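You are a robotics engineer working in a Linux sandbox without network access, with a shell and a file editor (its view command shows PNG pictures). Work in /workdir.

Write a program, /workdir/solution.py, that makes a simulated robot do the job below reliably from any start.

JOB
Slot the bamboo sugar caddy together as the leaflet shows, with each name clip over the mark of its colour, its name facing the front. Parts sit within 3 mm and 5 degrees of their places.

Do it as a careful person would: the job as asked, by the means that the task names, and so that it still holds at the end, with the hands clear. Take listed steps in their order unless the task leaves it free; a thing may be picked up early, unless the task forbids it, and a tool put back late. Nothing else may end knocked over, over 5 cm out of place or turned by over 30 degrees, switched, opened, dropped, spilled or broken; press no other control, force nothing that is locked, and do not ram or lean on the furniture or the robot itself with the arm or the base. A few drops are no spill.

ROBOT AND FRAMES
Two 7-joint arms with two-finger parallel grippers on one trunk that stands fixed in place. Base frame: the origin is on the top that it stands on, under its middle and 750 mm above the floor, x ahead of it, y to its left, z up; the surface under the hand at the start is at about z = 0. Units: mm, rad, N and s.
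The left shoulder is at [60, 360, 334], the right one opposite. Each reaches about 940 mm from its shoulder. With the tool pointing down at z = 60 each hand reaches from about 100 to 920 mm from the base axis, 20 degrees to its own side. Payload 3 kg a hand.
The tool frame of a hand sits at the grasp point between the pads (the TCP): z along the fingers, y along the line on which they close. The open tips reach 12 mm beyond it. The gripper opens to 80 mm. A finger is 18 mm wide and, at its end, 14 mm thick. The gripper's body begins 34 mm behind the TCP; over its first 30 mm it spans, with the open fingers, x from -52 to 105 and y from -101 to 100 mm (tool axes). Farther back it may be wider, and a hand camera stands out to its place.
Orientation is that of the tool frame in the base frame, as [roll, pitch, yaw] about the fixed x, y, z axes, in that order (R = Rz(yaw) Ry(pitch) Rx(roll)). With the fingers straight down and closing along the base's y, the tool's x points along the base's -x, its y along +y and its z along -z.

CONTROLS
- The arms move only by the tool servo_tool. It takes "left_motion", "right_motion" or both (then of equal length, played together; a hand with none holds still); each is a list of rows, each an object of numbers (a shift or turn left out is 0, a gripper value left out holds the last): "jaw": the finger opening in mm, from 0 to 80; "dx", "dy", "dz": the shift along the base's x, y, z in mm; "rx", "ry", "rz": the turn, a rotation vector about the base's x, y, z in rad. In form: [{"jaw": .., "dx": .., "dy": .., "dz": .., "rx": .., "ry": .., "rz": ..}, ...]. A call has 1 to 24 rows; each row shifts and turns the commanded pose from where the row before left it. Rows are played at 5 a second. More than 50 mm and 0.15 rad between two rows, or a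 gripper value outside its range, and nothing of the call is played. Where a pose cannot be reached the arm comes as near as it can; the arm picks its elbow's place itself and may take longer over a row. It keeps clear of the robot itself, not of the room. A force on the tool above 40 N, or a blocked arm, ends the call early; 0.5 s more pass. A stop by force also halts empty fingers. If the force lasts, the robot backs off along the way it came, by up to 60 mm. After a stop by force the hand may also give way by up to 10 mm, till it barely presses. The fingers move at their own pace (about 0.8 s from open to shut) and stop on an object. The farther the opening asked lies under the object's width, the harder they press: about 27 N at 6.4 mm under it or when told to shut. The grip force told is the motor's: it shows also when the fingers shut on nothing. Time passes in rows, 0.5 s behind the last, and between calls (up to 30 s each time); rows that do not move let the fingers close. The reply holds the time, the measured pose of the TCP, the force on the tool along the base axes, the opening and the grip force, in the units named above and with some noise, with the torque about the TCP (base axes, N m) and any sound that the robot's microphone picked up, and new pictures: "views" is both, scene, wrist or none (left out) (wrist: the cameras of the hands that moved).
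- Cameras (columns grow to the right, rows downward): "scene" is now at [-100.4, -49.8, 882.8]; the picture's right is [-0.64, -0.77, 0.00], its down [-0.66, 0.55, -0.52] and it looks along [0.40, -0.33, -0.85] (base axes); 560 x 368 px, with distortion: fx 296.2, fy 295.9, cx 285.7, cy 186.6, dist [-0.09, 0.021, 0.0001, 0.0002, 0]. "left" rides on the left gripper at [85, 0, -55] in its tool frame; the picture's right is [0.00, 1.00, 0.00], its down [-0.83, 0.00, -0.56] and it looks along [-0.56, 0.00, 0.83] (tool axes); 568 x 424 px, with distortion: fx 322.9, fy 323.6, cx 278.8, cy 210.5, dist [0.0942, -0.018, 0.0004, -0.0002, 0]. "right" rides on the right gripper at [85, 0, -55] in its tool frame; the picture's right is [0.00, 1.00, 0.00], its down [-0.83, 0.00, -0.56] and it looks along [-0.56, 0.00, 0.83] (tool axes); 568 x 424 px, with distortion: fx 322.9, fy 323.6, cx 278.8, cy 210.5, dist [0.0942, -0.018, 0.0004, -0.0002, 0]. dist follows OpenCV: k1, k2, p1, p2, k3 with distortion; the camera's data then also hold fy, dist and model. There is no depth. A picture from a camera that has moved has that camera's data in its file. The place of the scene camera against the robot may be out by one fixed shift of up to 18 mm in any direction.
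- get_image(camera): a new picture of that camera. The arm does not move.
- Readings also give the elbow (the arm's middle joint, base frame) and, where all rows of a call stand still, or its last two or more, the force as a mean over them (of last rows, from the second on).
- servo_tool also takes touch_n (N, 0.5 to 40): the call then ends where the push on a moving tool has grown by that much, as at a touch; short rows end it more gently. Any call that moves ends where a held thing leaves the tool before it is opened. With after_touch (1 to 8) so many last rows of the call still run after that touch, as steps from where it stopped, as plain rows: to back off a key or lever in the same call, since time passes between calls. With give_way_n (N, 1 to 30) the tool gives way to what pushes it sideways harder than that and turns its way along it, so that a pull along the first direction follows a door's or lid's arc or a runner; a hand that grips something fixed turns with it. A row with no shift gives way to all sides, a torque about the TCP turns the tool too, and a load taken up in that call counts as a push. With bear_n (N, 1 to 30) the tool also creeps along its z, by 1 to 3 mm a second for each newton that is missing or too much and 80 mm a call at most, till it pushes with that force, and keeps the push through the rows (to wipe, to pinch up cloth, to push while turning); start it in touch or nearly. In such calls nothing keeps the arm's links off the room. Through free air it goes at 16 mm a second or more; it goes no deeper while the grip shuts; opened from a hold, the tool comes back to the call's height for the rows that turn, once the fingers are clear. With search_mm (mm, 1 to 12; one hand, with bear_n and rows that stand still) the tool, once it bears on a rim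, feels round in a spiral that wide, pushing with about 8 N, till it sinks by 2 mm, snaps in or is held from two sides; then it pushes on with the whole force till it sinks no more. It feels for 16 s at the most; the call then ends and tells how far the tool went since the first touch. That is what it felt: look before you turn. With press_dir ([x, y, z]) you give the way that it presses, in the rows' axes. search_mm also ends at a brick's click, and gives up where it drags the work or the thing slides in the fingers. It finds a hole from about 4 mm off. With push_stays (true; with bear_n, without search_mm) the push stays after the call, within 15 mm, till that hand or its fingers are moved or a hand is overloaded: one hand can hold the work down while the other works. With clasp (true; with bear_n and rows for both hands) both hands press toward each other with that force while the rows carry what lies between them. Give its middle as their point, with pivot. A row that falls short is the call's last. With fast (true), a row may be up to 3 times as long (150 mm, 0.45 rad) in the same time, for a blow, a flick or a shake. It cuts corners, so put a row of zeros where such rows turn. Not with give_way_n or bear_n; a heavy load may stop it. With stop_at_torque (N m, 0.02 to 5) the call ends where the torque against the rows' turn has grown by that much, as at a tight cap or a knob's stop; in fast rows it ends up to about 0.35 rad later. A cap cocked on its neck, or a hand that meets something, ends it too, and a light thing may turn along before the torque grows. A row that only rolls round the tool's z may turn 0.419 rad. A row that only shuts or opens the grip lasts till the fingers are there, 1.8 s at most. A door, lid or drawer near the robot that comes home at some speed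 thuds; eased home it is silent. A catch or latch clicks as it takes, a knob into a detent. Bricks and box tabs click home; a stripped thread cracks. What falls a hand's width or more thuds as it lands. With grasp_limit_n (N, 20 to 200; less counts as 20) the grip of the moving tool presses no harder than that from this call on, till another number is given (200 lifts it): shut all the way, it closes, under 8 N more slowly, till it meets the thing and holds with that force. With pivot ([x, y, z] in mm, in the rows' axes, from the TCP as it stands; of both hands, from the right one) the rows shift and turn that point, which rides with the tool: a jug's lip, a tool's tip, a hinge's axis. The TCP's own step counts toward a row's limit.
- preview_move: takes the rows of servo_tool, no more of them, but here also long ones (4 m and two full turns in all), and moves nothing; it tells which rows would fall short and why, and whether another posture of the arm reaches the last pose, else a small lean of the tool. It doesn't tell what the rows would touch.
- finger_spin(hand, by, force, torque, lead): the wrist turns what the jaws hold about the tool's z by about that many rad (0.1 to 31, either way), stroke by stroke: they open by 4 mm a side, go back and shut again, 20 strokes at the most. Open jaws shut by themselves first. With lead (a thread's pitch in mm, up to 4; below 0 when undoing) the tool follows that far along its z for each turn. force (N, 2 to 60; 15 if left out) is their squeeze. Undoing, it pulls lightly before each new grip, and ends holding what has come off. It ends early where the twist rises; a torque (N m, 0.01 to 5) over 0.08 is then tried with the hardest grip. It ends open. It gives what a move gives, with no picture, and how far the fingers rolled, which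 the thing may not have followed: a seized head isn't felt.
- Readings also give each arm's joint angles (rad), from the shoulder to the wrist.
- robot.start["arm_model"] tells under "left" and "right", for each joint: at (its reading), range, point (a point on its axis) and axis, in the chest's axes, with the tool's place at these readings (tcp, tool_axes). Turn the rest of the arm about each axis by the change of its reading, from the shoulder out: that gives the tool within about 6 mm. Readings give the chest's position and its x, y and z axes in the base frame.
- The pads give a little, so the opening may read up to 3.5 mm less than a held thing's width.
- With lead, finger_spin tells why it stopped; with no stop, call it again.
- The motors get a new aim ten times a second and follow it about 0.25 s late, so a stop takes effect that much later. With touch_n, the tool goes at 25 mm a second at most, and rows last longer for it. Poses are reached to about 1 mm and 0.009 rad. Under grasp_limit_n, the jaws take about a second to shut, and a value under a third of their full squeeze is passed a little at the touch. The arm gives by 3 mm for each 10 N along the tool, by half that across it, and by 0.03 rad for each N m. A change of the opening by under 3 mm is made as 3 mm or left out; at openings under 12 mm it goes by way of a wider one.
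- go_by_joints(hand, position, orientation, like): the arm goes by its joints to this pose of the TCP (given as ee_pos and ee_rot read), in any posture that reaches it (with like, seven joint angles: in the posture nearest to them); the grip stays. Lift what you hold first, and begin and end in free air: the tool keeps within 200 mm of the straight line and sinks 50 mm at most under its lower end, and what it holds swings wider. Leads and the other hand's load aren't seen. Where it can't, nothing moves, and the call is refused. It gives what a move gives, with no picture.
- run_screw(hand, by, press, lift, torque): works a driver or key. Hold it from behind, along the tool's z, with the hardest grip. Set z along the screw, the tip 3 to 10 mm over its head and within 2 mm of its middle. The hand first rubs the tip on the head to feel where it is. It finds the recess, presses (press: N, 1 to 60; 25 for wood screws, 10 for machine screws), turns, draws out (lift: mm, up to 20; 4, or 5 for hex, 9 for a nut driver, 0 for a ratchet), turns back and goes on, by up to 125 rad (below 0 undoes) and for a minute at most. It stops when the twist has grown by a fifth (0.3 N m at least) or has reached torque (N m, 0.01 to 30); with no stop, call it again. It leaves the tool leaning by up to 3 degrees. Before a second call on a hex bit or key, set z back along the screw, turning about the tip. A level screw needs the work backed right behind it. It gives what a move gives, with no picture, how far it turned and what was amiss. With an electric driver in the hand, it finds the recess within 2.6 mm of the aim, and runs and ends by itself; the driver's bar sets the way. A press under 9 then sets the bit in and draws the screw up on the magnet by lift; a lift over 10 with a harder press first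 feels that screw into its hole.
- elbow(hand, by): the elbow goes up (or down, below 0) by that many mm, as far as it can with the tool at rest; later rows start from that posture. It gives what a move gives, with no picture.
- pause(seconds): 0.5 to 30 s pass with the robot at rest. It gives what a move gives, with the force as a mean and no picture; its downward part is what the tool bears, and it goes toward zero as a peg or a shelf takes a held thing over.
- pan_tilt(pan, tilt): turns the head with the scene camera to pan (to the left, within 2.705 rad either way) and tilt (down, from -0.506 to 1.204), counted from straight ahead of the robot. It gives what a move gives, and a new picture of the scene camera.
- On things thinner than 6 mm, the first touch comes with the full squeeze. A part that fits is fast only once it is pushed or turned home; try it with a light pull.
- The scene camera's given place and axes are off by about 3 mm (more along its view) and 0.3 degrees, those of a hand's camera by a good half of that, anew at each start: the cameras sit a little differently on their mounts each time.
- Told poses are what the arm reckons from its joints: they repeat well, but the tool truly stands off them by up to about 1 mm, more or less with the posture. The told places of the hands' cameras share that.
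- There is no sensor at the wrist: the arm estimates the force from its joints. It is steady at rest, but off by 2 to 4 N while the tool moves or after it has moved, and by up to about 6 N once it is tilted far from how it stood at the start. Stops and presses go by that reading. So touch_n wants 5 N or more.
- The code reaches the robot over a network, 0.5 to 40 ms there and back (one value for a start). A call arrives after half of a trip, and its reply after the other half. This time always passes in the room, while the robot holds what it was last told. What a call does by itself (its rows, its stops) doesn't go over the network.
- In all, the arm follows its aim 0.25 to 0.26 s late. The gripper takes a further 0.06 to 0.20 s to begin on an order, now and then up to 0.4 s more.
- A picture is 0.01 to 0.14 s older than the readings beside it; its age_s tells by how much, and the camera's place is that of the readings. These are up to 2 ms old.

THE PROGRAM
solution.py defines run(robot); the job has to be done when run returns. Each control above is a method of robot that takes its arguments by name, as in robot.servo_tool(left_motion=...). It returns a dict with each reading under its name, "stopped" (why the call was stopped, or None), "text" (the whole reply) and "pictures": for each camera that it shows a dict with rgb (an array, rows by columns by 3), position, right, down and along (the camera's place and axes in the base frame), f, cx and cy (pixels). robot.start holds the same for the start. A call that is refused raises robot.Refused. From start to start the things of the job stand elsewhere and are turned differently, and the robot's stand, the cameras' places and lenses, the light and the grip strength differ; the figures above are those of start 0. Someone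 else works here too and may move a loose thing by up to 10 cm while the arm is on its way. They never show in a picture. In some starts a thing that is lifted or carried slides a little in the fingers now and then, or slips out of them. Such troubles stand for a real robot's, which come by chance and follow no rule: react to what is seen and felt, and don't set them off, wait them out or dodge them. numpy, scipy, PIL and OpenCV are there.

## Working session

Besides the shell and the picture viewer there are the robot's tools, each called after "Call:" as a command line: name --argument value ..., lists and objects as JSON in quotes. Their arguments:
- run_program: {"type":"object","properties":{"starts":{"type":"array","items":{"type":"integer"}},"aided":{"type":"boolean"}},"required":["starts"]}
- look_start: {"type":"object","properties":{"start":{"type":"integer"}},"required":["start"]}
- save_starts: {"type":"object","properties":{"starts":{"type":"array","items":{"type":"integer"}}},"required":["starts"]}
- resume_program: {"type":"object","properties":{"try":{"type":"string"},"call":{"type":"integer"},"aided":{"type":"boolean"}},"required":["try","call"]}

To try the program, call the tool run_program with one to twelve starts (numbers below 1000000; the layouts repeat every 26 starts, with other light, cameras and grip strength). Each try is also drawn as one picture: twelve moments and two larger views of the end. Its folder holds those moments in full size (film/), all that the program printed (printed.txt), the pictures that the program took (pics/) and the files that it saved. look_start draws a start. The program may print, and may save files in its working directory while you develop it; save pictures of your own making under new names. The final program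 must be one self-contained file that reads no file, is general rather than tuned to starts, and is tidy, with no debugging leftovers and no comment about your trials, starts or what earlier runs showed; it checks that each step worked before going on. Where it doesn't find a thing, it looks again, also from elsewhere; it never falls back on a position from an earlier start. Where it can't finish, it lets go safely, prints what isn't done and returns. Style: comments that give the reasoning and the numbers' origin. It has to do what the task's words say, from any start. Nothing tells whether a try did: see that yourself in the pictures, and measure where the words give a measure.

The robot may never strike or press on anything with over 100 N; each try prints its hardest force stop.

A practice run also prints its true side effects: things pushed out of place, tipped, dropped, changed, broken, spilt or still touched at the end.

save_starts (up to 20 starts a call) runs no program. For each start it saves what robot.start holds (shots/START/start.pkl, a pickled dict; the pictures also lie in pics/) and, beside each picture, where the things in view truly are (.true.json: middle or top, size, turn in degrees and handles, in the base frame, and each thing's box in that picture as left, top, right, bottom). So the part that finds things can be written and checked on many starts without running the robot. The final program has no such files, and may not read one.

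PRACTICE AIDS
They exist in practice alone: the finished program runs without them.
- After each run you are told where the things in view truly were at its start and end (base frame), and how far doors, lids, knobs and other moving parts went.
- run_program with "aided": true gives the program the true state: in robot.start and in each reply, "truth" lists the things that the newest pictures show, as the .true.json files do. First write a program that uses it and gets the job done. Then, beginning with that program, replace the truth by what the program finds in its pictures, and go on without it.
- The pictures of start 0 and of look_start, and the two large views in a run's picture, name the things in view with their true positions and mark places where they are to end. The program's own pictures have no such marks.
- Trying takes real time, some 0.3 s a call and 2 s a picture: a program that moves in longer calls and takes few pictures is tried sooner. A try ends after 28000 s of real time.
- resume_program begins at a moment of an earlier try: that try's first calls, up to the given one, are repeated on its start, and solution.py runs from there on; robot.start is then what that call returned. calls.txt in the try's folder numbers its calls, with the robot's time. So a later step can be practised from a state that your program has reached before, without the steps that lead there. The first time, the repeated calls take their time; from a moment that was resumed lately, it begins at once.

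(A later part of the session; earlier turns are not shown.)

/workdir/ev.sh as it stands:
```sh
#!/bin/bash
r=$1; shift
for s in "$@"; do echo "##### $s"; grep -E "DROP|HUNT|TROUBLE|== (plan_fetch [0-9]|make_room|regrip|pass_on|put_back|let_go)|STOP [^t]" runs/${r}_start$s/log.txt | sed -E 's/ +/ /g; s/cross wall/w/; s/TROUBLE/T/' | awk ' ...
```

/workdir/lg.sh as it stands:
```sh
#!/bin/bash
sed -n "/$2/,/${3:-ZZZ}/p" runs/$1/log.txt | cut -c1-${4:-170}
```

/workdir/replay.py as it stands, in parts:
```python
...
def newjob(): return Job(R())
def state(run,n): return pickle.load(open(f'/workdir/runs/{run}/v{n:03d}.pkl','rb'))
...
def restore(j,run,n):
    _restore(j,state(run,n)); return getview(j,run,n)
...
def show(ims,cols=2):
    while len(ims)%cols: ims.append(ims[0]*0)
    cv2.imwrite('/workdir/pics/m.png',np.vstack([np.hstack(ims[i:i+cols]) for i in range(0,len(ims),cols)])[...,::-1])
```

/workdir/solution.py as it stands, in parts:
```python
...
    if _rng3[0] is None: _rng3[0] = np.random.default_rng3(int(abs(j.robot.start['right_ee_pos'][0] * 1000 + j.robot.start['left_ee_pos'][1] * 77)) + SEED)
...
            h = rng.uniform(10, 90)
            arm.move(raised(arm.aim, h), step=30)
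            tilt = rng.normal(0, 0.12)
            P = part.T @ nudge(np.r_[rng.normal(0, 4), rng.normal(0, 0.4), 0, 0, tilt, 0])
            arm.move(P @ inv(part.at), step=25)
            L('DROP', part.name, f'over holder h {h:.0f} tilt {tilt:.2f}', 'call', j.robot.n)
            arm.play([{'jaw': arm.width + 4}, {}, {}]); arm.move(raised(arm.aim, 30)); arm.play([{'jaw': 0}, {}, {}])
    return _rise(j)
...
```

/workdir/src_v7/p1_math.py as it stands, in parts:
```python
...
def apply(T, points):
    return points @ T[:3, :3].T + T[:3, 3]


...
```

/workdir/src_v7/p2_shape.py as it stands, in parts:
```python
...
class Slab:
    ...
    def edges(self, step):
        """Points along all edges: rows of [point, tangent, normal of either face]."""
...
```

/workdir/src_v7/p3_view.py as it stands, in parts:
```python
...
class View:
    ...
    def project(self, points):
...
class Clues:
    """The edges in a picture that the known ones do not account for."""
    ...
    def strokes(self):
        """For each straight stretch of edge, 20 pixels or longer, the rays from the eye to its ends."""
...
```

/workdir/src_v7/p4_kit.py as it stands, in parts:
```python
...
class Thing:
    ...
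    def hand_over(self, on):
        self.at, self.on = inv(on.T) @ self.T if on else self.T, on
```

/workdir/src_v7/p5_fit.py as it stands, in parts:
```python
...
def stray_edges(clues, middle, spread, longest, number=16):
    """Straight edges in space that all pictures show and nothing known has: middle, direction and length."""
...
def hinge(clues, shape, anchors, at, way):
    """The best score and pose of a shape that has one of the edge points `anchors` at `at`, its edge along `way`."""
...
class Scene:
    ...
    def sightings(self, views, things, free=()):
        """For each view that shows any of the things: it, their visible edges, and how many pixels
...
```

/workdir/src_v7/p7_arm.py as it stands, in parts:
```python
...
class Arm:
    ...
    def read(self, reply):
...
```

```bash
cd /workdir && sed -i 's/default_rng3/default_rng/' solution.py && python3 -m pyflakes solution.py 2>&1 | head -5; tail -20 solution.py
```

```text
python3.13: No module named pyflakes
_d2, _r2 = _done, _rng
# ---- development only: lets some parts fall over their holders; the program has to recover by itself
_rng3 = [None]; _done3 = set(); _rise = Job.rise
def _faulty3(j):
    if _rng3[0] is None: _rng3[0] = np.random.default_rng(int(abs(j.robot.start['right_ee_pos'][0] * 1000 + j.robot.start['left_ee_pos'][1] * 77)) + SEED)
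    rng, part, arm = _rng3[0], j.load(), j.arm
    if part and part not in _done3 and _in('pick'):
        _done3.add(part)
        if rng.random() < [0,0,0,.5,.2,.2,.2,0,0,0,0][j.parts.index(part)]:
            h = rng.uniform(10, 90)
            arm.move(raised(arm.aim, h), step=30)
            tilt = rng.normal(0, 0.12)
            P = part.T @ nudge(np.r_[rng.normal(0, 4), rng.normal(0, 0.4), 0, 0, tilt, 0])
            arm.move(P @ inv(part.at), step=25)
            L('DROP', part.name, f'over holder h {h:.0f} tilt {tilt:.2f}', 'call', j.robot.n)
            arm.play([{'jaw': arm.width + 4}, {}, {}]); arm.move(raised(arm.aim, 30)); arm.play([{'jaw': 0}, {}, {}])
    return _rise(j)
Job.rise = _faulty3
def _stop(j): raise Lost('test over')
if not any(ODDS[7:]): Job.read_marks = _stop
```

Call:
run_program --starts '[171,161,173,174,178,180]' --aided true

```text
start 171: the program ran to its end; ended at 975 s after 486 calls; force stops 0; side effects: none; picture: runs/040_start171/film.png
truly, at the start (base frame, mm): caddy base middle [310.0, -412.0, 84.0], turned 90.0 degrees; stepped fin middle [322.0, -747.0, 71.0], turned -180.0 degrees; stepped fin middle [322.0, -682.0, 71.0], turned -180.0 degrees; stepped fin middle [321.0, -617.0, 71.0], turned -180.0 degrees; low cross wall middle [453.0, -121.0, 38.0], turned 90.0 degrees; middle cross wall middle [303.0, -122.0, 51.0], turned 90.0 degrees; high cross wall middle [223.0, -123.0, 63.0], turned 90.0 degrees; header sign middle [383.0, -122.0, 40.0], turned 90.0 degrees; name clip middle [475.0, -396.0, 39.0], turned 90.0 degrees; name clip middle [476.0, -536.0, 39.0], turned 90.0 degrees; name clip middle [475.0, -326.0, 39.0], turned 90.0 degrees; name clip middle [476.0, -466.0, 39.0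], turned 90.0 degrees; clip rail middle [475.0, -431.0, 28.0], turned 90.0 degrees; long grey board middle [340.0, -412.0, 4.0], turned 90.0 degrees; fin holder middle [322.0, -682.0, 17.0], turned 90.0 degrees; wall holder middle [338.0, -122.0, 17.0], turned 90.0 degrees
truly, at the end (base frame, mm): caddy base middle [310.0, -412.0, 84.0], turned 90.0 degrees; stepped fin middle [310.0, -470.0, 69.0], turned -179.0 degrees; stepped fin middle [310.0, -412.0, 69.0], turned -179.0 degrees; stepped fin middle [310.0, -354.0, 69.0], turned -179.0 degrees; low cross wall middle [392.0, -411.0, 49.0], turned -90.0 degrees; middle cross wall middle [310.0, -412.0, 62.0], turned 90.0 degrees; high cross wall middle [228.0, -413.0, 74.0], turned -90.0 degrees; header sign middle [228.0, -413.0, 152.0], turned -90.0 degrees; name clip middle [475.0, -396.0, 39.0], turned 90.0 degrees; name clip middle [476.0, -536.0, 39.0], turned 90.0 degrees; name clip middle [475.0, -326.0, 39.0], turned 90.0 degrees; name clip middle [476.0, -466.0, 39.0], turned 90.0 degrees; long grey board middle [340.0, -412.0, 4.0], turned 90.0 degrees; fin holder middle [322.0, -682.0, 17.0], turned 90.0 degrees; clip rail middle [475.0, -431.0, 28.0], turned 90.0 degrees; leaflet middle [-8.0, -695.0, 133.0], turned 82.0 degrees
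Trouble with the middle cross wall: it has slipped from the fingers
Trouble with the middle cross wall: it has slipped from the fingers
Trouble with the middle cross wall: it has slipped from the fingers
Trouble with the low cross wall: it has slipped from the fingers
Trouble with the header sign: it has slipped from the fingers
The job is broken off: test over
Not in place: name clip, name clip, name clip, name clip.
calls 486 t 975.2 cpu 247

start 161: the program ran to its end; ended at 1110 s after 536 calls; force stops 0; side effects: none; picture: runs/040_start161/film.png
truly, at the start (base frame, mm): caddy base middle [368.0, -471.0, 84.0], turned 87.0 degrees; stepped fin middle [363.0, -806.0, 71.0], turned 177.0 degrees; stepped fin middle [366.0, -741.0, 71.0], turned 177.0 degrees; stepped fin middle [369.0, -676.0, 71.0], turned 177.0 degrees; low cross wall middle [527.0, -188.0, 38.0], turned 87.0 degrees; middle cross wall middle [377.0, -181.0, 51.0], turned 87.0 degrees; high cross wall middle [297.0, -177.0, 63.0], turned 87.0 degrees; header sign middle [457.0, -185.0, 40.0], turned 87.0 degrees; name clip middle [534.0, -464.0, 39.0], turned 87.0 degrees; name clip middle [527.0, -603.0, 39.0], turned 87.0 degrees; name clip middle [537.0, -394.0, 39.0], turned 87.0 degrees; name clip middle [531.0, -534.0, 39.0], turned 87.0 degrees; long grey board middle [398.0, -472.0, 4.0], turned 87.0 degrees; wall holder middle [412.0, -183.0, 17.0], turned 87.0 degrees; clip rail middle [532.0, -499.0, 28.0], turned 87.0 degrees; fin holder middle [366.0, -741.0, 17.0], turned 87.0 degrees
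truly, at the end (base frame, mm): caddy base middle [368.0, -471.0, 84.0], turned 87.0 degrees; stepped fin middle [366.0, -529.0, 69.0], turned 177.0 degrees; stepped fin middle [369.0, -471.0, 69.0], turned 177.0 degrees; stepped fin middle [371.0, -413.0, 69.0], turned 177.0 degrees; low cross wall middle [451.0, -475.0, 49.0], turned 87.0 degrees; middle cross wall middle [369.0, -471.0, 62.0], turned -93.0 degrees; high cross wall middle [287.0, -467.0, 74.0], turned -93.0 degrees; header sign middle [355.0, -471.0, 111.0], turned -93.0 degrees; name clip middle [534.0, -464.0, 39.0], turned 87.0 degrees; name clip middle [527.0, -603.0, 39.0], turned 87.0 degrees; name clip middle [537.0, -394.0, 39.0], turned 87.0 degrees; name clip middle [531.0, -534.0, 39.0], turned 87.0 degrees; wall holder middle [411.0, -183.0, 17.0], turned 87.0 degrees; clip rail middle [532.0, -499.0, 28.0], turned 87.0 degrees; long grey board middle [398.0, -472.0, 4.0], turned 87.0 degrees
Trouble with the middle cross wall: it has slipped from the fingers
Trouble with the low cross wall: it has slipped from the fingers
Trouble with the low cross wall: it has slipped from the fingers
Trouble with the low cross wall: it has slipped from the fingers
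Trouble with the header sign: it has slipped from the fingers
Trouble with the header sign: the fingers get no hold of it
Trouble with the header sign: the fingers get no hold of it
Trouble with the header sign: the fingers get no hold of it
Trouble with the header sign: the fingers get no hold of it
Trouble with the header sign: the fingers get no hold of it
Trouble with the header sign: the fingers get no hold of it
The job is broken off: the fingers get no hold of it
Not in place: header sign, name clip, name clip, name clip, name clip.
calls 536 t 1109.8 cpu 291

start 173: the program ran to its end; ended at 839 s after 447 calls; force stops 0; side effects: none; picture: runs/040_start173/film.png
truly, at the start (base frame, mm): caddy base middle [373.0, -495.0, 84.0], turned 91.0 degrees; stepped fin middle [386.0, -765.0, 71.0], turned -179.0 degrees; stepped fin middle [385.0, -700.0, 71.0], turned -179.0 degrees; low cross wall middle [516.0, -204.0, 38.0], turned 91.0 degrees; middle cross wall middle [366.0, -205.0, 51.0], turned 91.0 degrees; high cross wall middle [286.0, -206.0, 63.0], turned 91.0 degrees; header sign middle [446.0, -205.0, 40.0], turned 91.0 degrees; name clip middle [538.0, -479.0, 39.0], turned 91.0 degrees; name clip middle [540.0, -619.0, 39.0], turned 91.0 degrees; name clip middle [538.0, -409.0, 39.0], turned 91.0 degrees; name clip middle [539.0, -549.0, 39.0], turned 91.0 degrees; clip rail middle [539.0, -514.0, 28.0], turned 91.0 degrees; long grey board middle [403.0, -495.0, 4.0], turned 91.0 degrees; wall holder middle [401.0, -205.0, 17.0], turned 91.0 degrees; fin holder middle [386.0, -765.0, 17.0], turned 91.0 degrees
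truly, at the end (base frame, mm): caddy base middle [374.0, -495.0, 84.0], turned 91.0 degrees; stepped fin middle [374.0, -553.0, 69.0], turned -179.0 degrees; stepped fin middle [374.0, -495.0, 69.0], turned -179.0 degrees; stepped fin middle [373.0, -437.0, 69.0], turned -179.0 degrees; low cross wall middle [456.0, -495.0, 49.0], turned 91.0 degrees; middle cross wall middle [374.0, -495.0, 62.0], turned -89.0 degrees; high cross wall middle [292.0, -496.0, 74.0], turned -89.0 degrees; header sign middle [292.0, -496.0, 152.0], turned -89.0 degrees; name clip middle [538.0, -479.0, 39.0], turned 91.0 degrees; name clip middle [540.0, -619.0, 39.0], turned 91.0 degrees; name clip middle [538.0, -409.0, 39.0], turned 91.0 degrees; name clip middle [539.0, -549.0, 39.0], turned 91.0 degrees; long grey board middle [403.0, -495.0, 4.0], turned 91.0 degrees; leaflet middle [68.0, -687.0, 133.0], turned 96.0 degrees; clip rail middle [539.0, -514.0, 28.0], turned 91.0 degrees; fin holder middle [386.0, -765.0, 17.0], turned 91.0 degrees
Trouble with the high cross wall: it has slipped from the fingers
Trouble with the high cross wall: it has slipped from the fingers
Trouble with the middle cross wall: it has slipped from the fingers
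Trouble with the middle cross wall: it lay where the hand had no room
Trouble with the low cross wall: it has slipped from the fingers
Trouble with the header sign: it has slipped from the fingers
The job is broken off: test over
Not in place: name clip, name clip, name clip, name clip.
calls 447 t 838.9 cpu 212

start 174: the program ran to its end; ended at 798 s after 425 calls; force stops 0; side effects: none; picture: runs/040_start174/film.png
truly, at the start (base frame, mm): caddy base middle [326.0, -486.0, 84.0], turned 90.0 degrees; stepped fin middle [337.0, -821.0, 71.0], turned -180.0 degrees; stepped fin middle [337.0, -756.0, 71.0], turned -180.0 degrees; stepped fin middle [336.0, -691.0, 71.0], turned -180.0 degrees; low cross wall middle [469.0, -195.0, 38.0], turned 90.0 degrees; middle cross wall middle [319.0, -196.0, 51.0], turned 90.0 degrees; high cross wall middle [239.0, -196.0, 63.0], turned 90.0 degrees; header sign middle [399.0, -196.0, 40.0], turned 90.0 degrees; name clip middle [490.0, -470.0, 39.0], turned 90.0 degrees; name clip middle [491.0, -610.0, 39.0], turned 90.0 degrees; name clip middle [490.0, -400.0, 39.0], turned 90.0 degrees; name clip middle [491.0, -540.0, 39.0], turned 90.0 degrees; long grey board middle [356.0, -486.0, 4.0], turned 90.0 degrees; clip rail middle [491.0, -505.0, 28.0], turned 90.0 degrees; fin holder middle [337.0, -756.0, 17.0], turned 90.0 degrees; wall holder middle [354.0, -196.0, 17.0], turned 90.0 degrees
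truly, at the end (base frame, mm): caddy base middle [325.0, -486.0, 84.0], turned 90.0 degrees; stepped fin middle [326.0, -544.0, 69.0], turned 180.0 degrees; stepped fin middle [325.0, -486.0, 69.0], turned 180.0 degrees; stepped fin middle [325.0, -428.0, 69.0], turned 180.0 degrees; low cross wall middle [408.0, -486.0, 49.0], turned 90.0 degrees; middle cross wall middle [325.0, -486.0, 62.0], turned -89.0 degrees; high cross wall middle [243.0, -486.0, 74.0], turned -90.0 degrees; header sign middle [243.0, -486.0, 152.0], turned -90.0 degrees; name clip middle [490.0, -470.0, 39.0], turned 90.0 degrees; name clip middle [491.0, -610.0, 39.0], turned 90.0 degrees; name clip middle [490.0, -400.0, 39.0], turned 90.0 degrees; name clip middle [491.0, -540.0, 39.0], turned 90.0 degrees; long grey board middle [356.0, -486.0, 4.0], turned 90.0 degrees; clip rail middle [491.0, -505.0, 28.0], turned 90.0 degrees; fin holder middle [337.0, -756.0, 17.0], turned 90.0 degrees; leaflet middle [-21.0, -689.0, 133.0], turned 89.0 degrees
Trouble with the fin 1: it has slipped from the fingers
Trouble with the middle cross wall: it has slipped from the fingers
Trouble with the low cross wall: it has slipped from the fingers
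Trouble with the header sign: it has slipped from the fingers
The job is broken off: test over
Not in place: name clip, name clip, name clip, name clip.
calls 425 t 798.3 cpu 192

start 178: the program ran to its end; ended at 262 s after 157 calls; force stops 0; side effects: none; picture: runs/040_start178/film.png
truly, at the start (base frame, mm): caddy base middle [328.0, -429.0, 84.0], turned 89.0 degrees; stepped fin middle [332.0, -764.0, 71.0], turned 179.0 degrees; stepped fin middle [333.0, -699.0, 71.0], turned 179.0 degrees; stepped fin middle [334.0, -634.0, 71.0], turned 179.0 degrees; low cross wall middle [478.0, -142.0, 38.0], turned 89.0 degrees; middle cross wall middle [328.0, -139.0, 51.0], turned 89.0 degrees; high cross wall middle [248.0, -137.0, 63.0], turned 89.0 degrees; header sign middle [408.0, -140.0, 40.0], turned 89.0 degrees; name clip middle [493.0, -417.0, 39.0], turned 89.0 degrees; name clip middle [490.0, -557.0, 39.0], turned 89.0 degrees; name clip middle [494.0, -347.0, 39.0], turned 89.0 degrees; name clip middle [492.0, -487.0, 39.0], turned 89.0 degrees; clip rail middle [492.0, -452.0, 28.0], turned 89.0 degrees; fin holder middle [333.0, -699.0, 17.0], turned 89.0 degrees; long grey board middle [358.0, -429.0, 4.0], turned 89.0 degrees; wall holder middle [363.0, -140.0, 17.0], turned 89.0 degrees
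truly, at the end (base frame, mm): caddy base middle [328.0, -429.0, 84.0], turned 89.0 degrees; stepped fin middle [327.0, -487.0, 69.0], turned 179.0 degrees; stepped fin middle [328.0, -429.0, 69.0], turned 179.0 degrees; stepped fin middle [329.0, -371.0, 69.0], turned 179.0 degrees; low cross wall middle [478.0, -142.0, 38.0], turned 89.0 degrees; middle cross wall middle [330.0, -139.0, 51.0], turned 89.0 degrees; high cross wall middle [286.0, -149.0, 54.0], turned 88.0 degrees; header sign middle [408.0, -140.0, 40.0], turned 89.0 degrees; name clip middle [493.0, -417.0, 39.0], turned 89.0 degrees; name clip middle [490.0, -557.0, 39.0], turned 89.0 degrees; name clip middle [494.0, -347.0, 39.0], turned 89.0 degrees; name clip middle [492.0, -487.0, 39.0], turned 89.0 degrees; wall holder middle [363.0, -140.0, 17.0], turned 89.0 degrees
Trouble with the high cross wall: it has slipped from the fingers
The job is broken off: the hand cannot get at the high cross wall where it has fallen
Not in place: high cross wall, middle cross wall, low cross wall, header sign, name clip, name clip, name clip, name clip.
calls 157 t 262.1 cpu 72

start 180: the program ran to its end; ended at 400 s after 220 calls; force stops 0; side effects: none; picture: runs/040_start180/film.png
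truly, at the start (base frame, mm): caddy base middle [318.0, -420.0, 84.0], turned 90.0 degrees; stepped fin middle [328.0, -755.0, 71.0], turned -180.0 degrees; stepped fin middle [328.0, -690.0, 71.0], turned -180.0 degrees; stepped fin middle [328.0, -625.0, 71.0], turned -180.0 degrees; low cross wall middle [462.0, -130.0, 38.0], turned 90.0 degrees; middle cross wall middle [312.0, -130.0, 51.0], turned 90.0 degrees; high cross wall middle [232.0, -130.0, 63.0], turned 90.0 degrees; header sign middle [392.0, -130.0, 40.0], turned 90.0 degrees; name clip middle [483.0, -405.0, 39.0], turned 90.0 degrees; name clip middle [483.0, -545.0, 39.0], turned 90.0 degrees; name clip middle [482.0, -335.0, 39.0], turned 90.0 degrees; name clip middle [483.0, -475.0, 39.0], turned 90.0 degrees; clip rail middle [483.0, -440.0, 28.0], turned 90.0 degrees; long grey board middle [348.0, -420.0, 4.0], turned 90.0 degrees; fin holder middle [328.0, -690.0, 17.0], turned 90.0 degrees; wall holder middle [347.0, -130.0, 17.0], turned 90.0 degrees
truly, at the end (base frame, mm): caddy base middle [318.0, -420.0, 84.0], turned 90.0 degrees; stepped fin middle [318.0, -478.0, 69.0], turned -180.0 degrees; stepped fin middle [318.0, -420.0, 69.0], turned -180.0 degrees; stepped fin middle [318.0, -362.0, 69.0], turned -180.0 degrees; low cross wall middle [462.0, -129.0, 38.0], turned 90.0 degrees; middle cross wall middle [314.0, -129.0, 51.0], turned 90.0 degrees; high cross wall middle [258.0, -174.0, 29.0], turned 90.0 degrees; header sign middle [392.0, -129.0, 40.0], turned 90.0 degrees; name clip middle [483.0, -405.0, 39.0], turned 90.0 degrees; name clip middle [483.0, -545.0, 39.0], turned 90.0 degrees; name clip middle [482.0, -335.0, 39.0], turned 90.0 degrees; name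 clip middle [483.0, -475.0, 39.0], turned 90.0 degrees; wall holder middle [347.0, -129.0, 17.0], turned 90.0 degrees
Trouble with the high cross wall: it has slipped from the fingers
Trouble with the high cross wall: it has slipped from the fingers
Trouble with the high cross wall: the wall holder is not where it was
The job is broken off: the hand cannot get at the high cross wall where it has fallen
Not in place: high cross wall, middle cross wall, low cross wall, header sign, name clip, name clip, name clip, name clip.
calls 220 t 400.3 cpu 124
```

```bash
cd /workdir && N=28 ./ev.sh 040 171 161 173 178 180; ./lg.sh 040_start161 "DROP header" | grep -vE "view|swing|snap" | sed -n 8,40p
```

```text
##### 171
DROP middle w over holder h 71 tilt 0.07 call 160
 T it has slipped from the fingers
 HUNT middle w 0.81 [302.9 -121.3 50.1] tilt 0 T [-0.7 -0.1 0.9] tilt 0/-0.1 14s
== plan_fetch 5.0 11 15 [29. 0. 72.] [-0.5 0. -0.8] roll 0 21s
DROP middle w f 0.13 call 192
 T it has slipped from the fingers
 HUNT middle w 0.73 [271.8 -131.1 28. ] tilt 90 T [-0.3 1. -1.2] tilt 90/0.1 19s
== plan_fetch 75 30 85 [-87. 12. 37.5] [0. -1. -0.] roll 0 3s
== regrip
== pass_on
== pass_on
 STOP stopped in row 3 (left hand): the held thing left the tool; the commanded pose is now the measured one c
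 T it has slipped from the fingers
 HUNT middle w 0.75 [416.8 81.2 16.9] tilt 98 T [-0.1 0. -0.3] tilt 99/3.5 14s
== plan_fetch 75 27 85 [-29. 12. 37.5] [0. -1. -0.] roll 0 5s
== regrip
== pass_on
== pass_on
DROP low w over seat 0.18 call 344
 T it has slipped from the fingers
 HUNT low w 0.81 [391.8 -407.9 83. ] tilt 8 T [-0.2 -0.2 0. ] tilt 8/8.1 15s
== plan_fetch 5.0 3 15 [0. 0. 42.] [0.1 0. -1. ] roll 0 9s
DROP header sign f 0.11 call 407
 T it has slipped from the fingers
 HUNT header sign 0.75 [378.4 -148. 52.6] tilt 0 T [0.1 -0.6 0.4] tilt 0/-0.0 14s
== plan_fetch 5.0 15 15 [0. 0. 44.] [0. 0. -1.] roll 0 14s
== put_back
== let_go
##### 161
DROP middle w f 0.68 call 160
 T it has slipped from the fingers
 HUNT middle w 0.65 [413.3 -322.5 73.9] tilt 60 T [0.1 0.5 -0.7] tilt 60/14.1 16s
== plan_fetch 75 28 85 [29. 12. 37.5] [0. -1. -0.] roll 0 2s
== regrip
== pass_on
== pass_on
 STOP stopped in row 6 (right hand): the held thing left the tool; the commanded pose is now the measured one 
 T it has slipped from the fingers
 HUNT low w 0.79 [525.8 -188.9 38.3] tilt 0 T [-0.9 1.2 -0.3] tilt 0/0.1 17s
== plan_fetch 5.0 1 15 [0. 0. 42.] [0. 0. -1.] roll 0 4s
 STOP stopped in row 7 (right hand): the held thing left the tool; the commanded pose is now the measured one 
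 T it has slipped from the fingers
 HUNT low w 0.78 [525.7 -187.6 37.8] tilt 0 T [-0.6 0.3 0.2] tilt 0/0.1 20s
== plan_fetch 5.0 1 15 [0. 0. 42.] [0. 0. -1.] roll 0 3s
DROP low w f 0.65 call 310
 T it has slipped from the fingers
 HUNT low w 0.69 [498.5 -423.4 42.6] tilt 5 T [-0.5 0.4 0.3] tilt 5/-4.9 14s
== plan_fetch 5.0 3 15 [-29. 0. 42.] [0.1 0. -1. ] roll 0 2s
DROP header sign over seat 0.13 call 385
 T it has slipped from the fingers
 HUNT header sign 0.35 [126.1 -686.6 48.7] tilt 37 T [-262. 174.6 -56.4] tilt 110/-0.6 17s
 HUNT header sign 0.76 [555.3 -175.4 3.6] tilt 91 T [-305. 102. -189.7] tilt 110/-0.2 13s
== plan_fetch 54 27 64 [0. 12. 27.] [0. -1. -0.] roll 0 1s
 T the fingers get no hold of it
 HUNT header sign 0.75 [555.7 -175.6 5.3] tilt 97 T [305. -80. -199.3] tilt 110/0.4 13s
== plan_fetch 54 27 64 [0. -12. 27.] [0. 1. -0.] roll 0 2s
 T the fingers get no hold of it
##### 173
DROP high w over holder h 55 tilt 0.18 call 126
 T it has slipped from the fingers
 HUNT high w 0.80 [285.6 -205.7 62.7] tilt 0 T [-0.7 0.4 0.3] tilt 0/0.1 19s
== plan_fetch 5.0 5 15 [-29. 0. 92.] [0.4 0. -0.9] roll 0 5s
DROP high w f 0.12 call 160
 T it has slipped from the fingers
 HUNT high w 0.78 [288.4 -217.5 75.6] tilt 0 T [0.5 -0.5 0.4] tilt 0/-0.1 18s
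== plan_fetch 5.0 6 15 [0. 0. 92.] [-0.4 0. -0.9] roll 0 11s
DROP middle w f 0.20 call 230
 T it has slipped from the fingers
 HUNT middle w 0.76 [383.5 -250.2 28.2] tilt 90 T [-0.3 -0.8 0.4] tilt 90/0.1 15s
== make_room
== plan_fetch 75 33 85 [-104.5 -12.1 37.5] [0.2 1. 0. ] roll 0 1s
== put_back
 T it lay where the hand had no room
 HUNT middle w 0.77 [383.3 -250.3 28.3] tilt 90 T [0.3 0.7 -0.3] tilt 90/-0.0 17s
== plan_fetch 75 31 85 [104. 12. 37.5] [0. -1. -0.] roll 0 1s
== regrip
== pass_on
== pass_on
DROP low w over seat 0.35 call 363
 T it has slipped from the fingers
DROP header sign over seat 0.03 call 392
 T it has slipped from the fingers
 HUNT header sign 0.81 [290.9 -501.1 163.3] tilt 0 T [0.1 -0.1 0.7] tilt 0/-0.2 21s
== plan_fetch 5.0 4 15 [-30. 0. 44.] [0.4 0. -0.9] roll 0 4s
== let_go
##### 178
DROP high w over holder h 26 tilt 0.00 call 126
 T it has slipped from the fingers
 HUNT high w 0.85 [285.3 -147.9 53.7] tilt 56 T [1.1 0.2 0.8] tilt 56/0.9 21s
== make_room
== let_go
##### 180
DROP high w over holder h 51 tilt 0.05 call 126
 T it has slipped from the fingers
 HUNT high w 0.74 [232. -130.3 63. ] tilt 0 T [-0.7 0. 0. ] tilt 0/-0.0 18s
== plan_fetch 5.0 17 15 [0. 0. 92.] [-0.4 0. -0.9] roll 0 19s
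== put_back
DROP high w f 0.17 call 177
 T it has slipped from the fingers
 T the wall holder is not where it was
 HUNT high w 0.83 [257.5 -173.3 28.7] tilt 90 T [-0.7 0.3 0.5] tilt 90/-0.1 24s
== make_room
== let_go
   track header sign [0.7 0. 34. 0. 0.3 0.1] 0.33 [0.37] T [-290.9 89. 35.3] tilt 110/-0.3 
   fit caddy base [0.3 -0.1 0.3 0. 0. 0. ] 0.45of1269 agr 0.41 [368.7 -471.2 8.5] -2.6 T [-0.7 0.2 0. ] tilt 0/-0.0
   track header sign [-0.5 0.1 -1. -0.1 -0.1 0. ] 0.26 [0.27, 0.25] T [0.1 -67.4 -40.6] tilt 110/0.1 off 1.3
   fit wall holder [-0.3 -0.3 -0.2 0. 0. 0. ] 0.86of222 agr 0.80 [409.8 -183.3 8.1] -2.6 T [1.2 0.3 -0.1] tilt 0/-0.0
   track header sign [0.4 1.1 33.2 0.3 0.1 0. ] 0.29 [0.37, 0.27] T [-290.4 87.1 37. ] tilt 110/-0.1 
== hunt
  grip r 80 79.6 F [-0.1 -2.7 -0.8]
   HUNT header sign 0.35 [126.1 -686.6 48.7] tilt 37 T [-262. 174.6 -56.4] tilt 110/-0.6 17s
   HUNT header sign 0.76 [555.3 -175.4 3.6] tilt 91 T [-305. 102. -189.7] tilt 110/-0.2 13s
== fetch
== plan_fetch 54 27 64 [0. 12. 27.] [0. -1. -0.] roll 0 1s
  move r [556.6 -175.3 60.6] err [-0.7 -0.5 -0.9] [0. -0.1 0.1] F [-1.4 -1.1 0.3] [0.03, -0.2, -0.13] w 63.6
   fit header sign [-0.1 0.5 0. 0.4 0. 0.2] 0.82of82 agr 0.43 [528.3 -174.2 4.8] 87.4 T [-304.6 101.3 -190.5] tilt 110/-0.0
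   STOP touch call 434
  move r [555.6 -175.4 16. ] 7 err [0.6 -0.5 21.2] [-0.2 0. 0.1] F [1.4 -0.3 1.6] [0.06, 0.13, -0.05] w 63.6
  move r [557.2 -175.9 82.2] err [-0.5 1. -0.3] [0.2 0. 0. ] F [-1.6 -1.1 -0.5] [0.1, -0.03, 0.0] w 63.6
  TROUBLE the fingers get no hold of it
  move r [557.2 -175.9 198. ] err [-0.2 0.3 0.2] [0.1 0. 0. ] F [-0.2 -1.3 -1.4] [0.2, 0.15, 0.0] w 63.6
== hunt
  grip r 80 79.6 F [-0.2 -1.3 -1.4]
   HUNT header sign 0.75 [555.7 -175.6 5.3] tilt 97 T [305. -80. -199.3] tilt 110/0.4 13s
== fetch
== plan_fetch 54 27 64 [0. -12. 27.] [0. 1. -0.] roll 0 2s
  move r [562.7 -175.8 61.8] err [0. -0.1 0.6] [0. 0.2 0.2] F [-1. -1.8 0.1] [0.09, -0.01, -0.02] w 63.6
   fit header sign [0. 0.2 -0.3 0.3 0. 0. ] 0.75of85 agr 0.43 [528.7 -174.4 8.4] -92.7 T [305.1 -81.3 -198.4] tilt 110/0.3
   STOP touch call 454
  move r [556.9 -175.6 17.1] 7 err [2.3 0. 16.7] [-0.4 0.2 0.2] F [-0.5 -1.7 2.5] [0.23, 0.16, 0.02] w 63.8
  move r [564.7 -175.8 78.5] err [-0.4 -0.4 -0.3] [0.1 0. 0.1] F [0.4 -1.1 -0.6] [0.03, 0.09, -0.02] w 63.6
  TROUBLE the fingers get no hold of it
  move r [564.7 -175.8 202.2] err [-0.8 -0.3 -0.2] [0.4 -0.3 0. ] F [-0.4 -0.3 -3.1] [0.2, 0.24, -0.09] w 63.6
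== hunt
  grip r 80 79.6 F [-0.4 -0.2 -3.1]
   HUNT header sign 0.75 [555.8 -175.8 6.3] tilt 100 T [-304.8 67.3 -203.6] tilt 110/-0.4 14s
```

```bash
cd /workdir && cat > t_show.py <<'EOF'
from replay import *
import re
ims = []
for run, which in [a.split(':') for a in sys.argv[1:]]:
    lines = open(f'runs/{run}/log.txt').read().split('\n')
    idx = [i for i, l in enumerate(lines) if 'HUNT' in l][int(which)]
    ns = [int(m[1]) for l in lines[:idx] if (m := re.match(r' view (\d+)', l))][-4:]
    print(run, ns, lines[idx])
    for n in ns:
        rgb = state(run, n)['rgb']; ims.append(cv2.resize(np.clip(rgb * 220.0 / np.percentile(rgb, 98), 0, 255).astype(np.uint8), None, fx=.8, fy=.8, interpolation=cv2.INTER_AREA))
show(ims, 4)
EOF
python3 t_show.py 040_start161:4 040_start178:0 040_start180:1; grep -h -A14 "plan_fetch 50" runs/0*/log.txt | grep -E "plan_fetch|grip r 0|TROUBLE" | cut -c1-90 | head -30
```

```text
040_start161 [110, 111, 112, 113]    HUNT header sign 0.35 [126.1 -686.6 48.7] tilt 37 T [-262. 174.6 -56.4] tilt 110/-0.6 17s
040_start178 [44, 45, 46, 47]    HUNT high cross wall 0.85 [285.3 -147.9 53.7] tilt 56 T [1.1 0.2 0.8] tilt 56/0.9 21s
040_start180 [61, 62, 63, 64]    HUNT high cross wall 0.83 [257.5 -173.3 28.7] tilt 90 T [-0.7 0.3 0.5] tilt 90/-0.1 24s
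== plan_fetch 50 16 [83. 12.4 25. ] [-0.3 -0.9 0. ] 1s
== plan_fetch none 0s
== plan_fetch none 0s
== plan_fetch none 0s
  TROUBLE it lay where the fingers had no room
== plan_fetch 50 16 [83. 12.4 25. ] [-0.3 -0.9 0. ] 1s
== plan_fetch 50 15 [82.5 12.1 25. ] [-0.2 -1. 0. ] 1s
== plan_fetch none 0s
== plan_fetch 50 16 [83. 12.4 25. ] [-0.3 -0.9 0. ] 2s
== plan_fetch none 1s
== plan_fetch 75 12 [0.5 12.1 37.5] [-0.2 -1. 0. ] 3s
== plan_fetch none 1s
  TROUBLE it lay where the fingers had no room
== plan_fetch 50 16 [83. 12.4 25. ] [-0.3 -0.9 0. ] 1s
  grip r 0 49.4 F [0.5 0.7 0.1]
== plan_fetch 50 19 [83.5 13. 25. ] [-0.5 -0.9 0. ] 1s
== plan_fetch none 1s
== plan_fetch none 1s
  TROUBLE it lay where the fingers had no room
== plan_fetch 50 16 [83. 12.4 25. ] [-0.3 -0.9 0. ] 1s
  TROUBLE it lay where the fingers had no room
== plan_fetch 50 19 [83.5 13. 25. ] [-0.5 -0.9 0. ] 1s
== plan_fetch none 1s
== plan_fetch none 1s
== plan_fetch none 1s
  TROUBLE it lay where the fingers had no room
== plan_fetch 50 19 [83.5 13. 25. ] [-0.5 -0.9 0. ] 2s
== plan_fetch none 1s
== plan_fetch none 1s
== plan_fetch none 1s
```

View /workdir/pics/m.png

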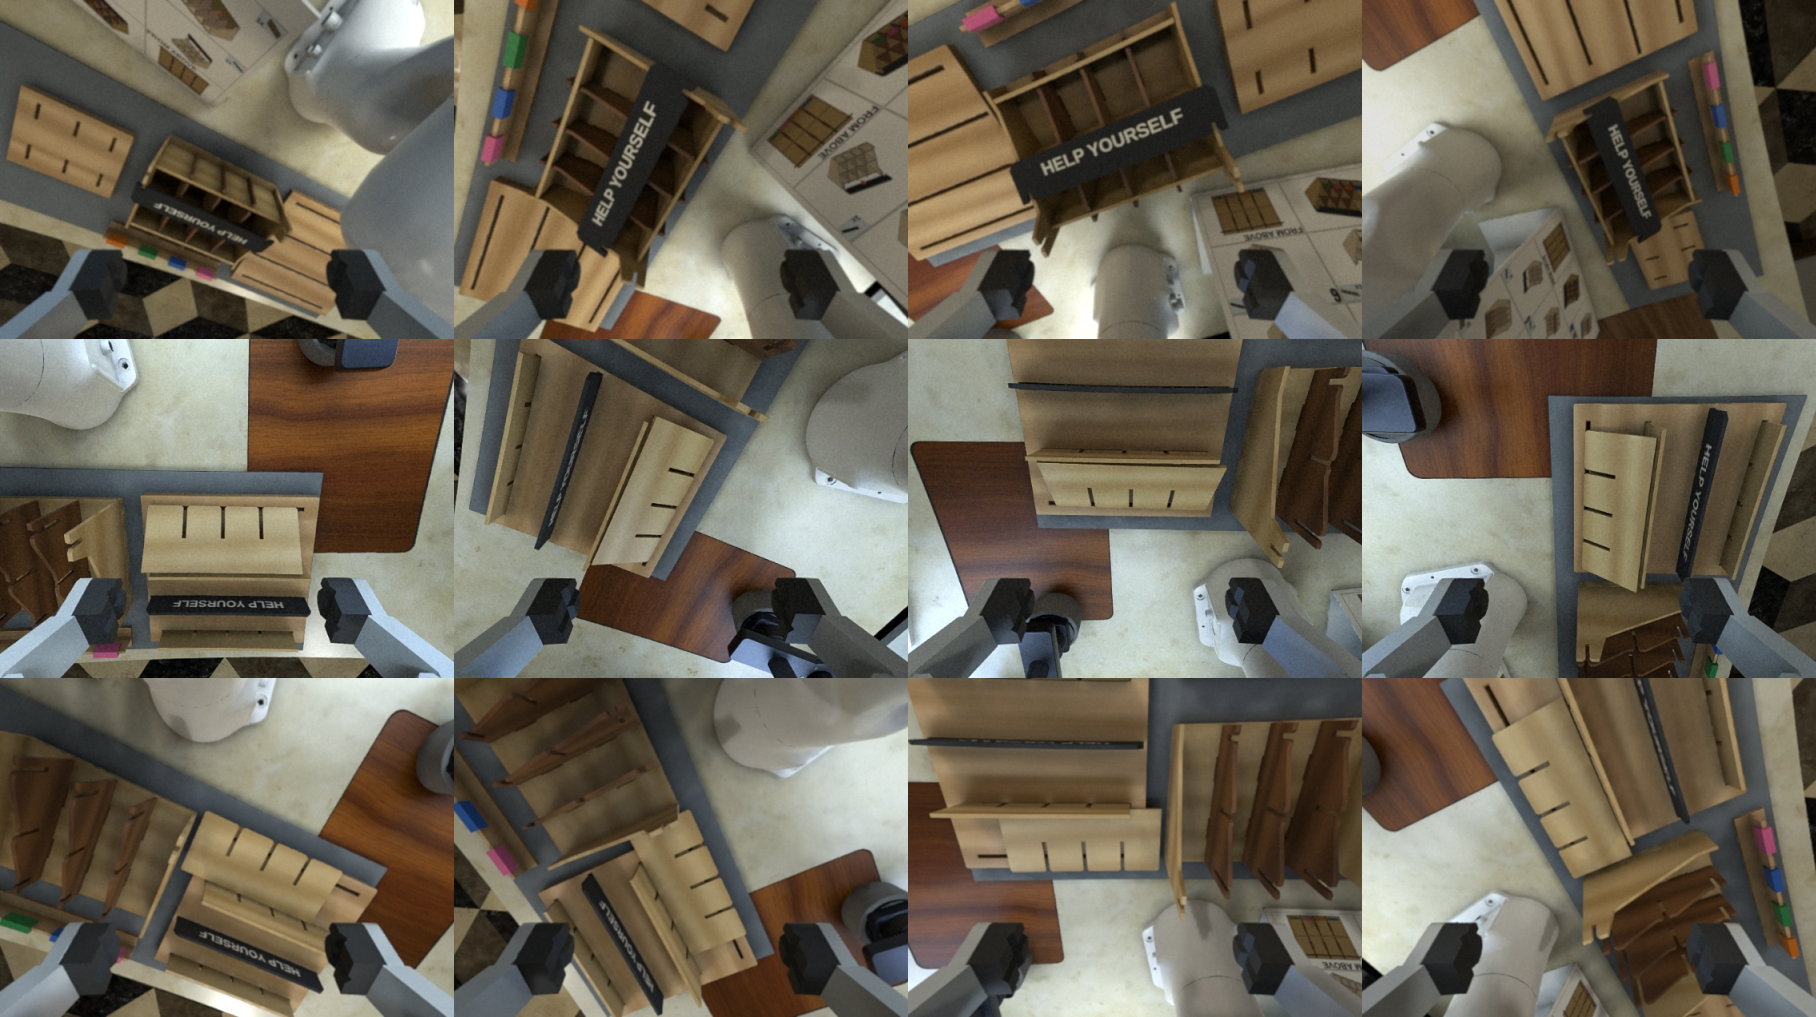

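```bash
cd /workdir && sed -n '/^class Clues/,$p' src/p3_view.py; cat > t_h161.py <<'EOF'
from replay import *
j = newjob(); run = '040_start161'
views = [restore(j, run, n) for n in (110, 111, 112, 113)]
p = j.sign; p.hand_over(None)
sc = j.scene
sc.things.remove(p)
clues = [Clues(view, edges) for view, edges, _ in sc.sightings(views, sc.things)]
sc.things.append(p)
shape, leeway = p.shape, p.shape.leeway()
for at, way, length in stray_edges(clues, np.array([287, -467.]), 130 + p.bounds[1, 0], 2 * leeway.max() + 16):
    s, T = hinge(clues, shape, shape.edges[leeway >= min(length / 2 - 6, leeway.max())], at, way)
    print(at.round(), way, round(length), round(s), apply(T, p.bounds.mean(0)).round())
ims = []
for c, v in zip(clues, views):
    im = cv2.resize(np.clip(v.rgb * 220. / np.percentile(v.rgb, 98), 0, 255).astype(np.uint8), None, fx=1.5, fy=1.5)
    for rays in c.strokes():
        a, b = v.project(c.eye + rays * 300) * 1.5
        cv2.line(im, tuple(a.astype(int)), tuple(b.astype(int)), (0, 255, 0), 1)
    ims.append(im)
show(ims)
EOF
python3 t_h161.py
```

```text
class Clues:
    """The edges in a picture that the known ones do not account for."""

    def __init__(self, view, known):
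        self.view, self.eye = view, view.cam[:3, 3]
        uv, along, _ = view.trace(known)
        maps = edge_maps(*[s / view.level[..., None] for s in view.slope], 0.04)
        for centre, way in zip(np.round(uv).astype(int).tolist(), way_of(along)):
            for near in (way - 1, way, way + 1):
                cv2.circle(maps[near % WAYS], centre, 3, 0, -1)
        # Widened to about 3 pixels either way, which is what the steps of the search leave open.
        self.maps = np.array([cv2.blur(cv2.dilate(m, np.ones((3, 3), np.uint8)), (4, 4)) for m in maps])

    def rate(self, points, ways):
        """How much of an edge (0 to 1) lies at each of the points, along its direction."""
        uv = self.view.project(points)
        u, v = np.moveaxis(np.clip(uv + 0.5, 0, self.view.size - 1).astype(int), -1, 0)
        return self.maps[way_of(self.view.project(points + ways) - uv), v, u] * self.view.inside(uv)

    def strokes(self):
        """For each straight stretch of edge, 20 pixels or longer, the rays from the eye to its ends."""
        view = self.view
        grey = 255 * np.sqrt(view.rgb.mean(2) / view.rgb.max())   # the root brings out what is in the shade
        ends = cv2.createLineSegmentDetector().detect(grey.astype(np.uint8))[0].reshape(-1, 2, 2)
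        ends = (ends[norm(ends[:, 0] - ends[:, 1], axis=1) > 20] - view.centre) / view.f
        ends = cv2.undistortPoints(ends.reshape(-1, 1, 2), np.eye(3), view.dist).reshape(-1, 2, 2)
        rays = np.insert(ends, 2, 1, axis=2) @ view.cam[:3, :3].T
        points = self.eye + np.linspace(rays[:, 0], rays[:, 1], 12, axis=1)
        return rays[self.rate(points, 0.01 * np.diff(rays, axis=1)).mean(1) > 0.3]


def placed(edges, T):
    """The edge rows of a body that stands at T."""
    out = edges @ T[:3, :3].T
    out[:, 0] += T[:3, 3]
    return out

[ 153. -689.    4.] [ 0.18  0.98 -0.05] 171 152 [ 127. -685.    9.]
[ 447. -266.   32.] [0.04 1.   0.  ] 97 142 [ 416. -341.   34.]
[ 453. -278.   24.] [-0.08 -0.97  0.21] 75 122 [ 445. -333.   64.]
[ 134. -595.   76.] [ 0.15  0.98 -0.11] 74 150 [ 134. -687.   63.]
[ 133. -598.   74.] [0.24 0.97 0.05] 84 158 [ 127. -682.   47.]
[ 295. -230.   26.] [-0.01 -0.99  0.16] 127 153 [ 299. -215.   51.]
[ 166. -604.   18.] [-0.19 -0.98  0.05] 73 151 [ 131. -689.   43.]
[ 295. -237.   26.] [-0.02 -1.   -0.04] 111 151 [ 270. -168.   20.]
[ 290. -230.   34.] [ 0.04  1.   -0.03] 124 166 [ 268. -195.   20.]
[ 218. -669.    6.] [ 0.04  1.   -0.04] 106 164 [ 227. -590.   29.]
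[ 291. -233.   18.] [ 0.05  1.   -0.04] 110 169 [ 268. -164.   11.]
[ 166. -605.   16.] [-0.25 -0.96 -0.1 ] 83 157 [ 121. -684.   21.]
[ 160. -559.   44.] [ 0.46 -0.12 -0.88] 64 81 [ 104. -570.  117.]
[ 142. -644.   40.] [-0.39  0.12  0.91] 62 82 [ 103. -660.  118.]
[ 368. -248.   30.] [ 0.04  0.93 -0.36] 101 141 [ 368. -291.   75.]
[ 141. -644.   44.] [-0.59  0.07  0.81] 50 98 [ 168. -516.   57.]
```

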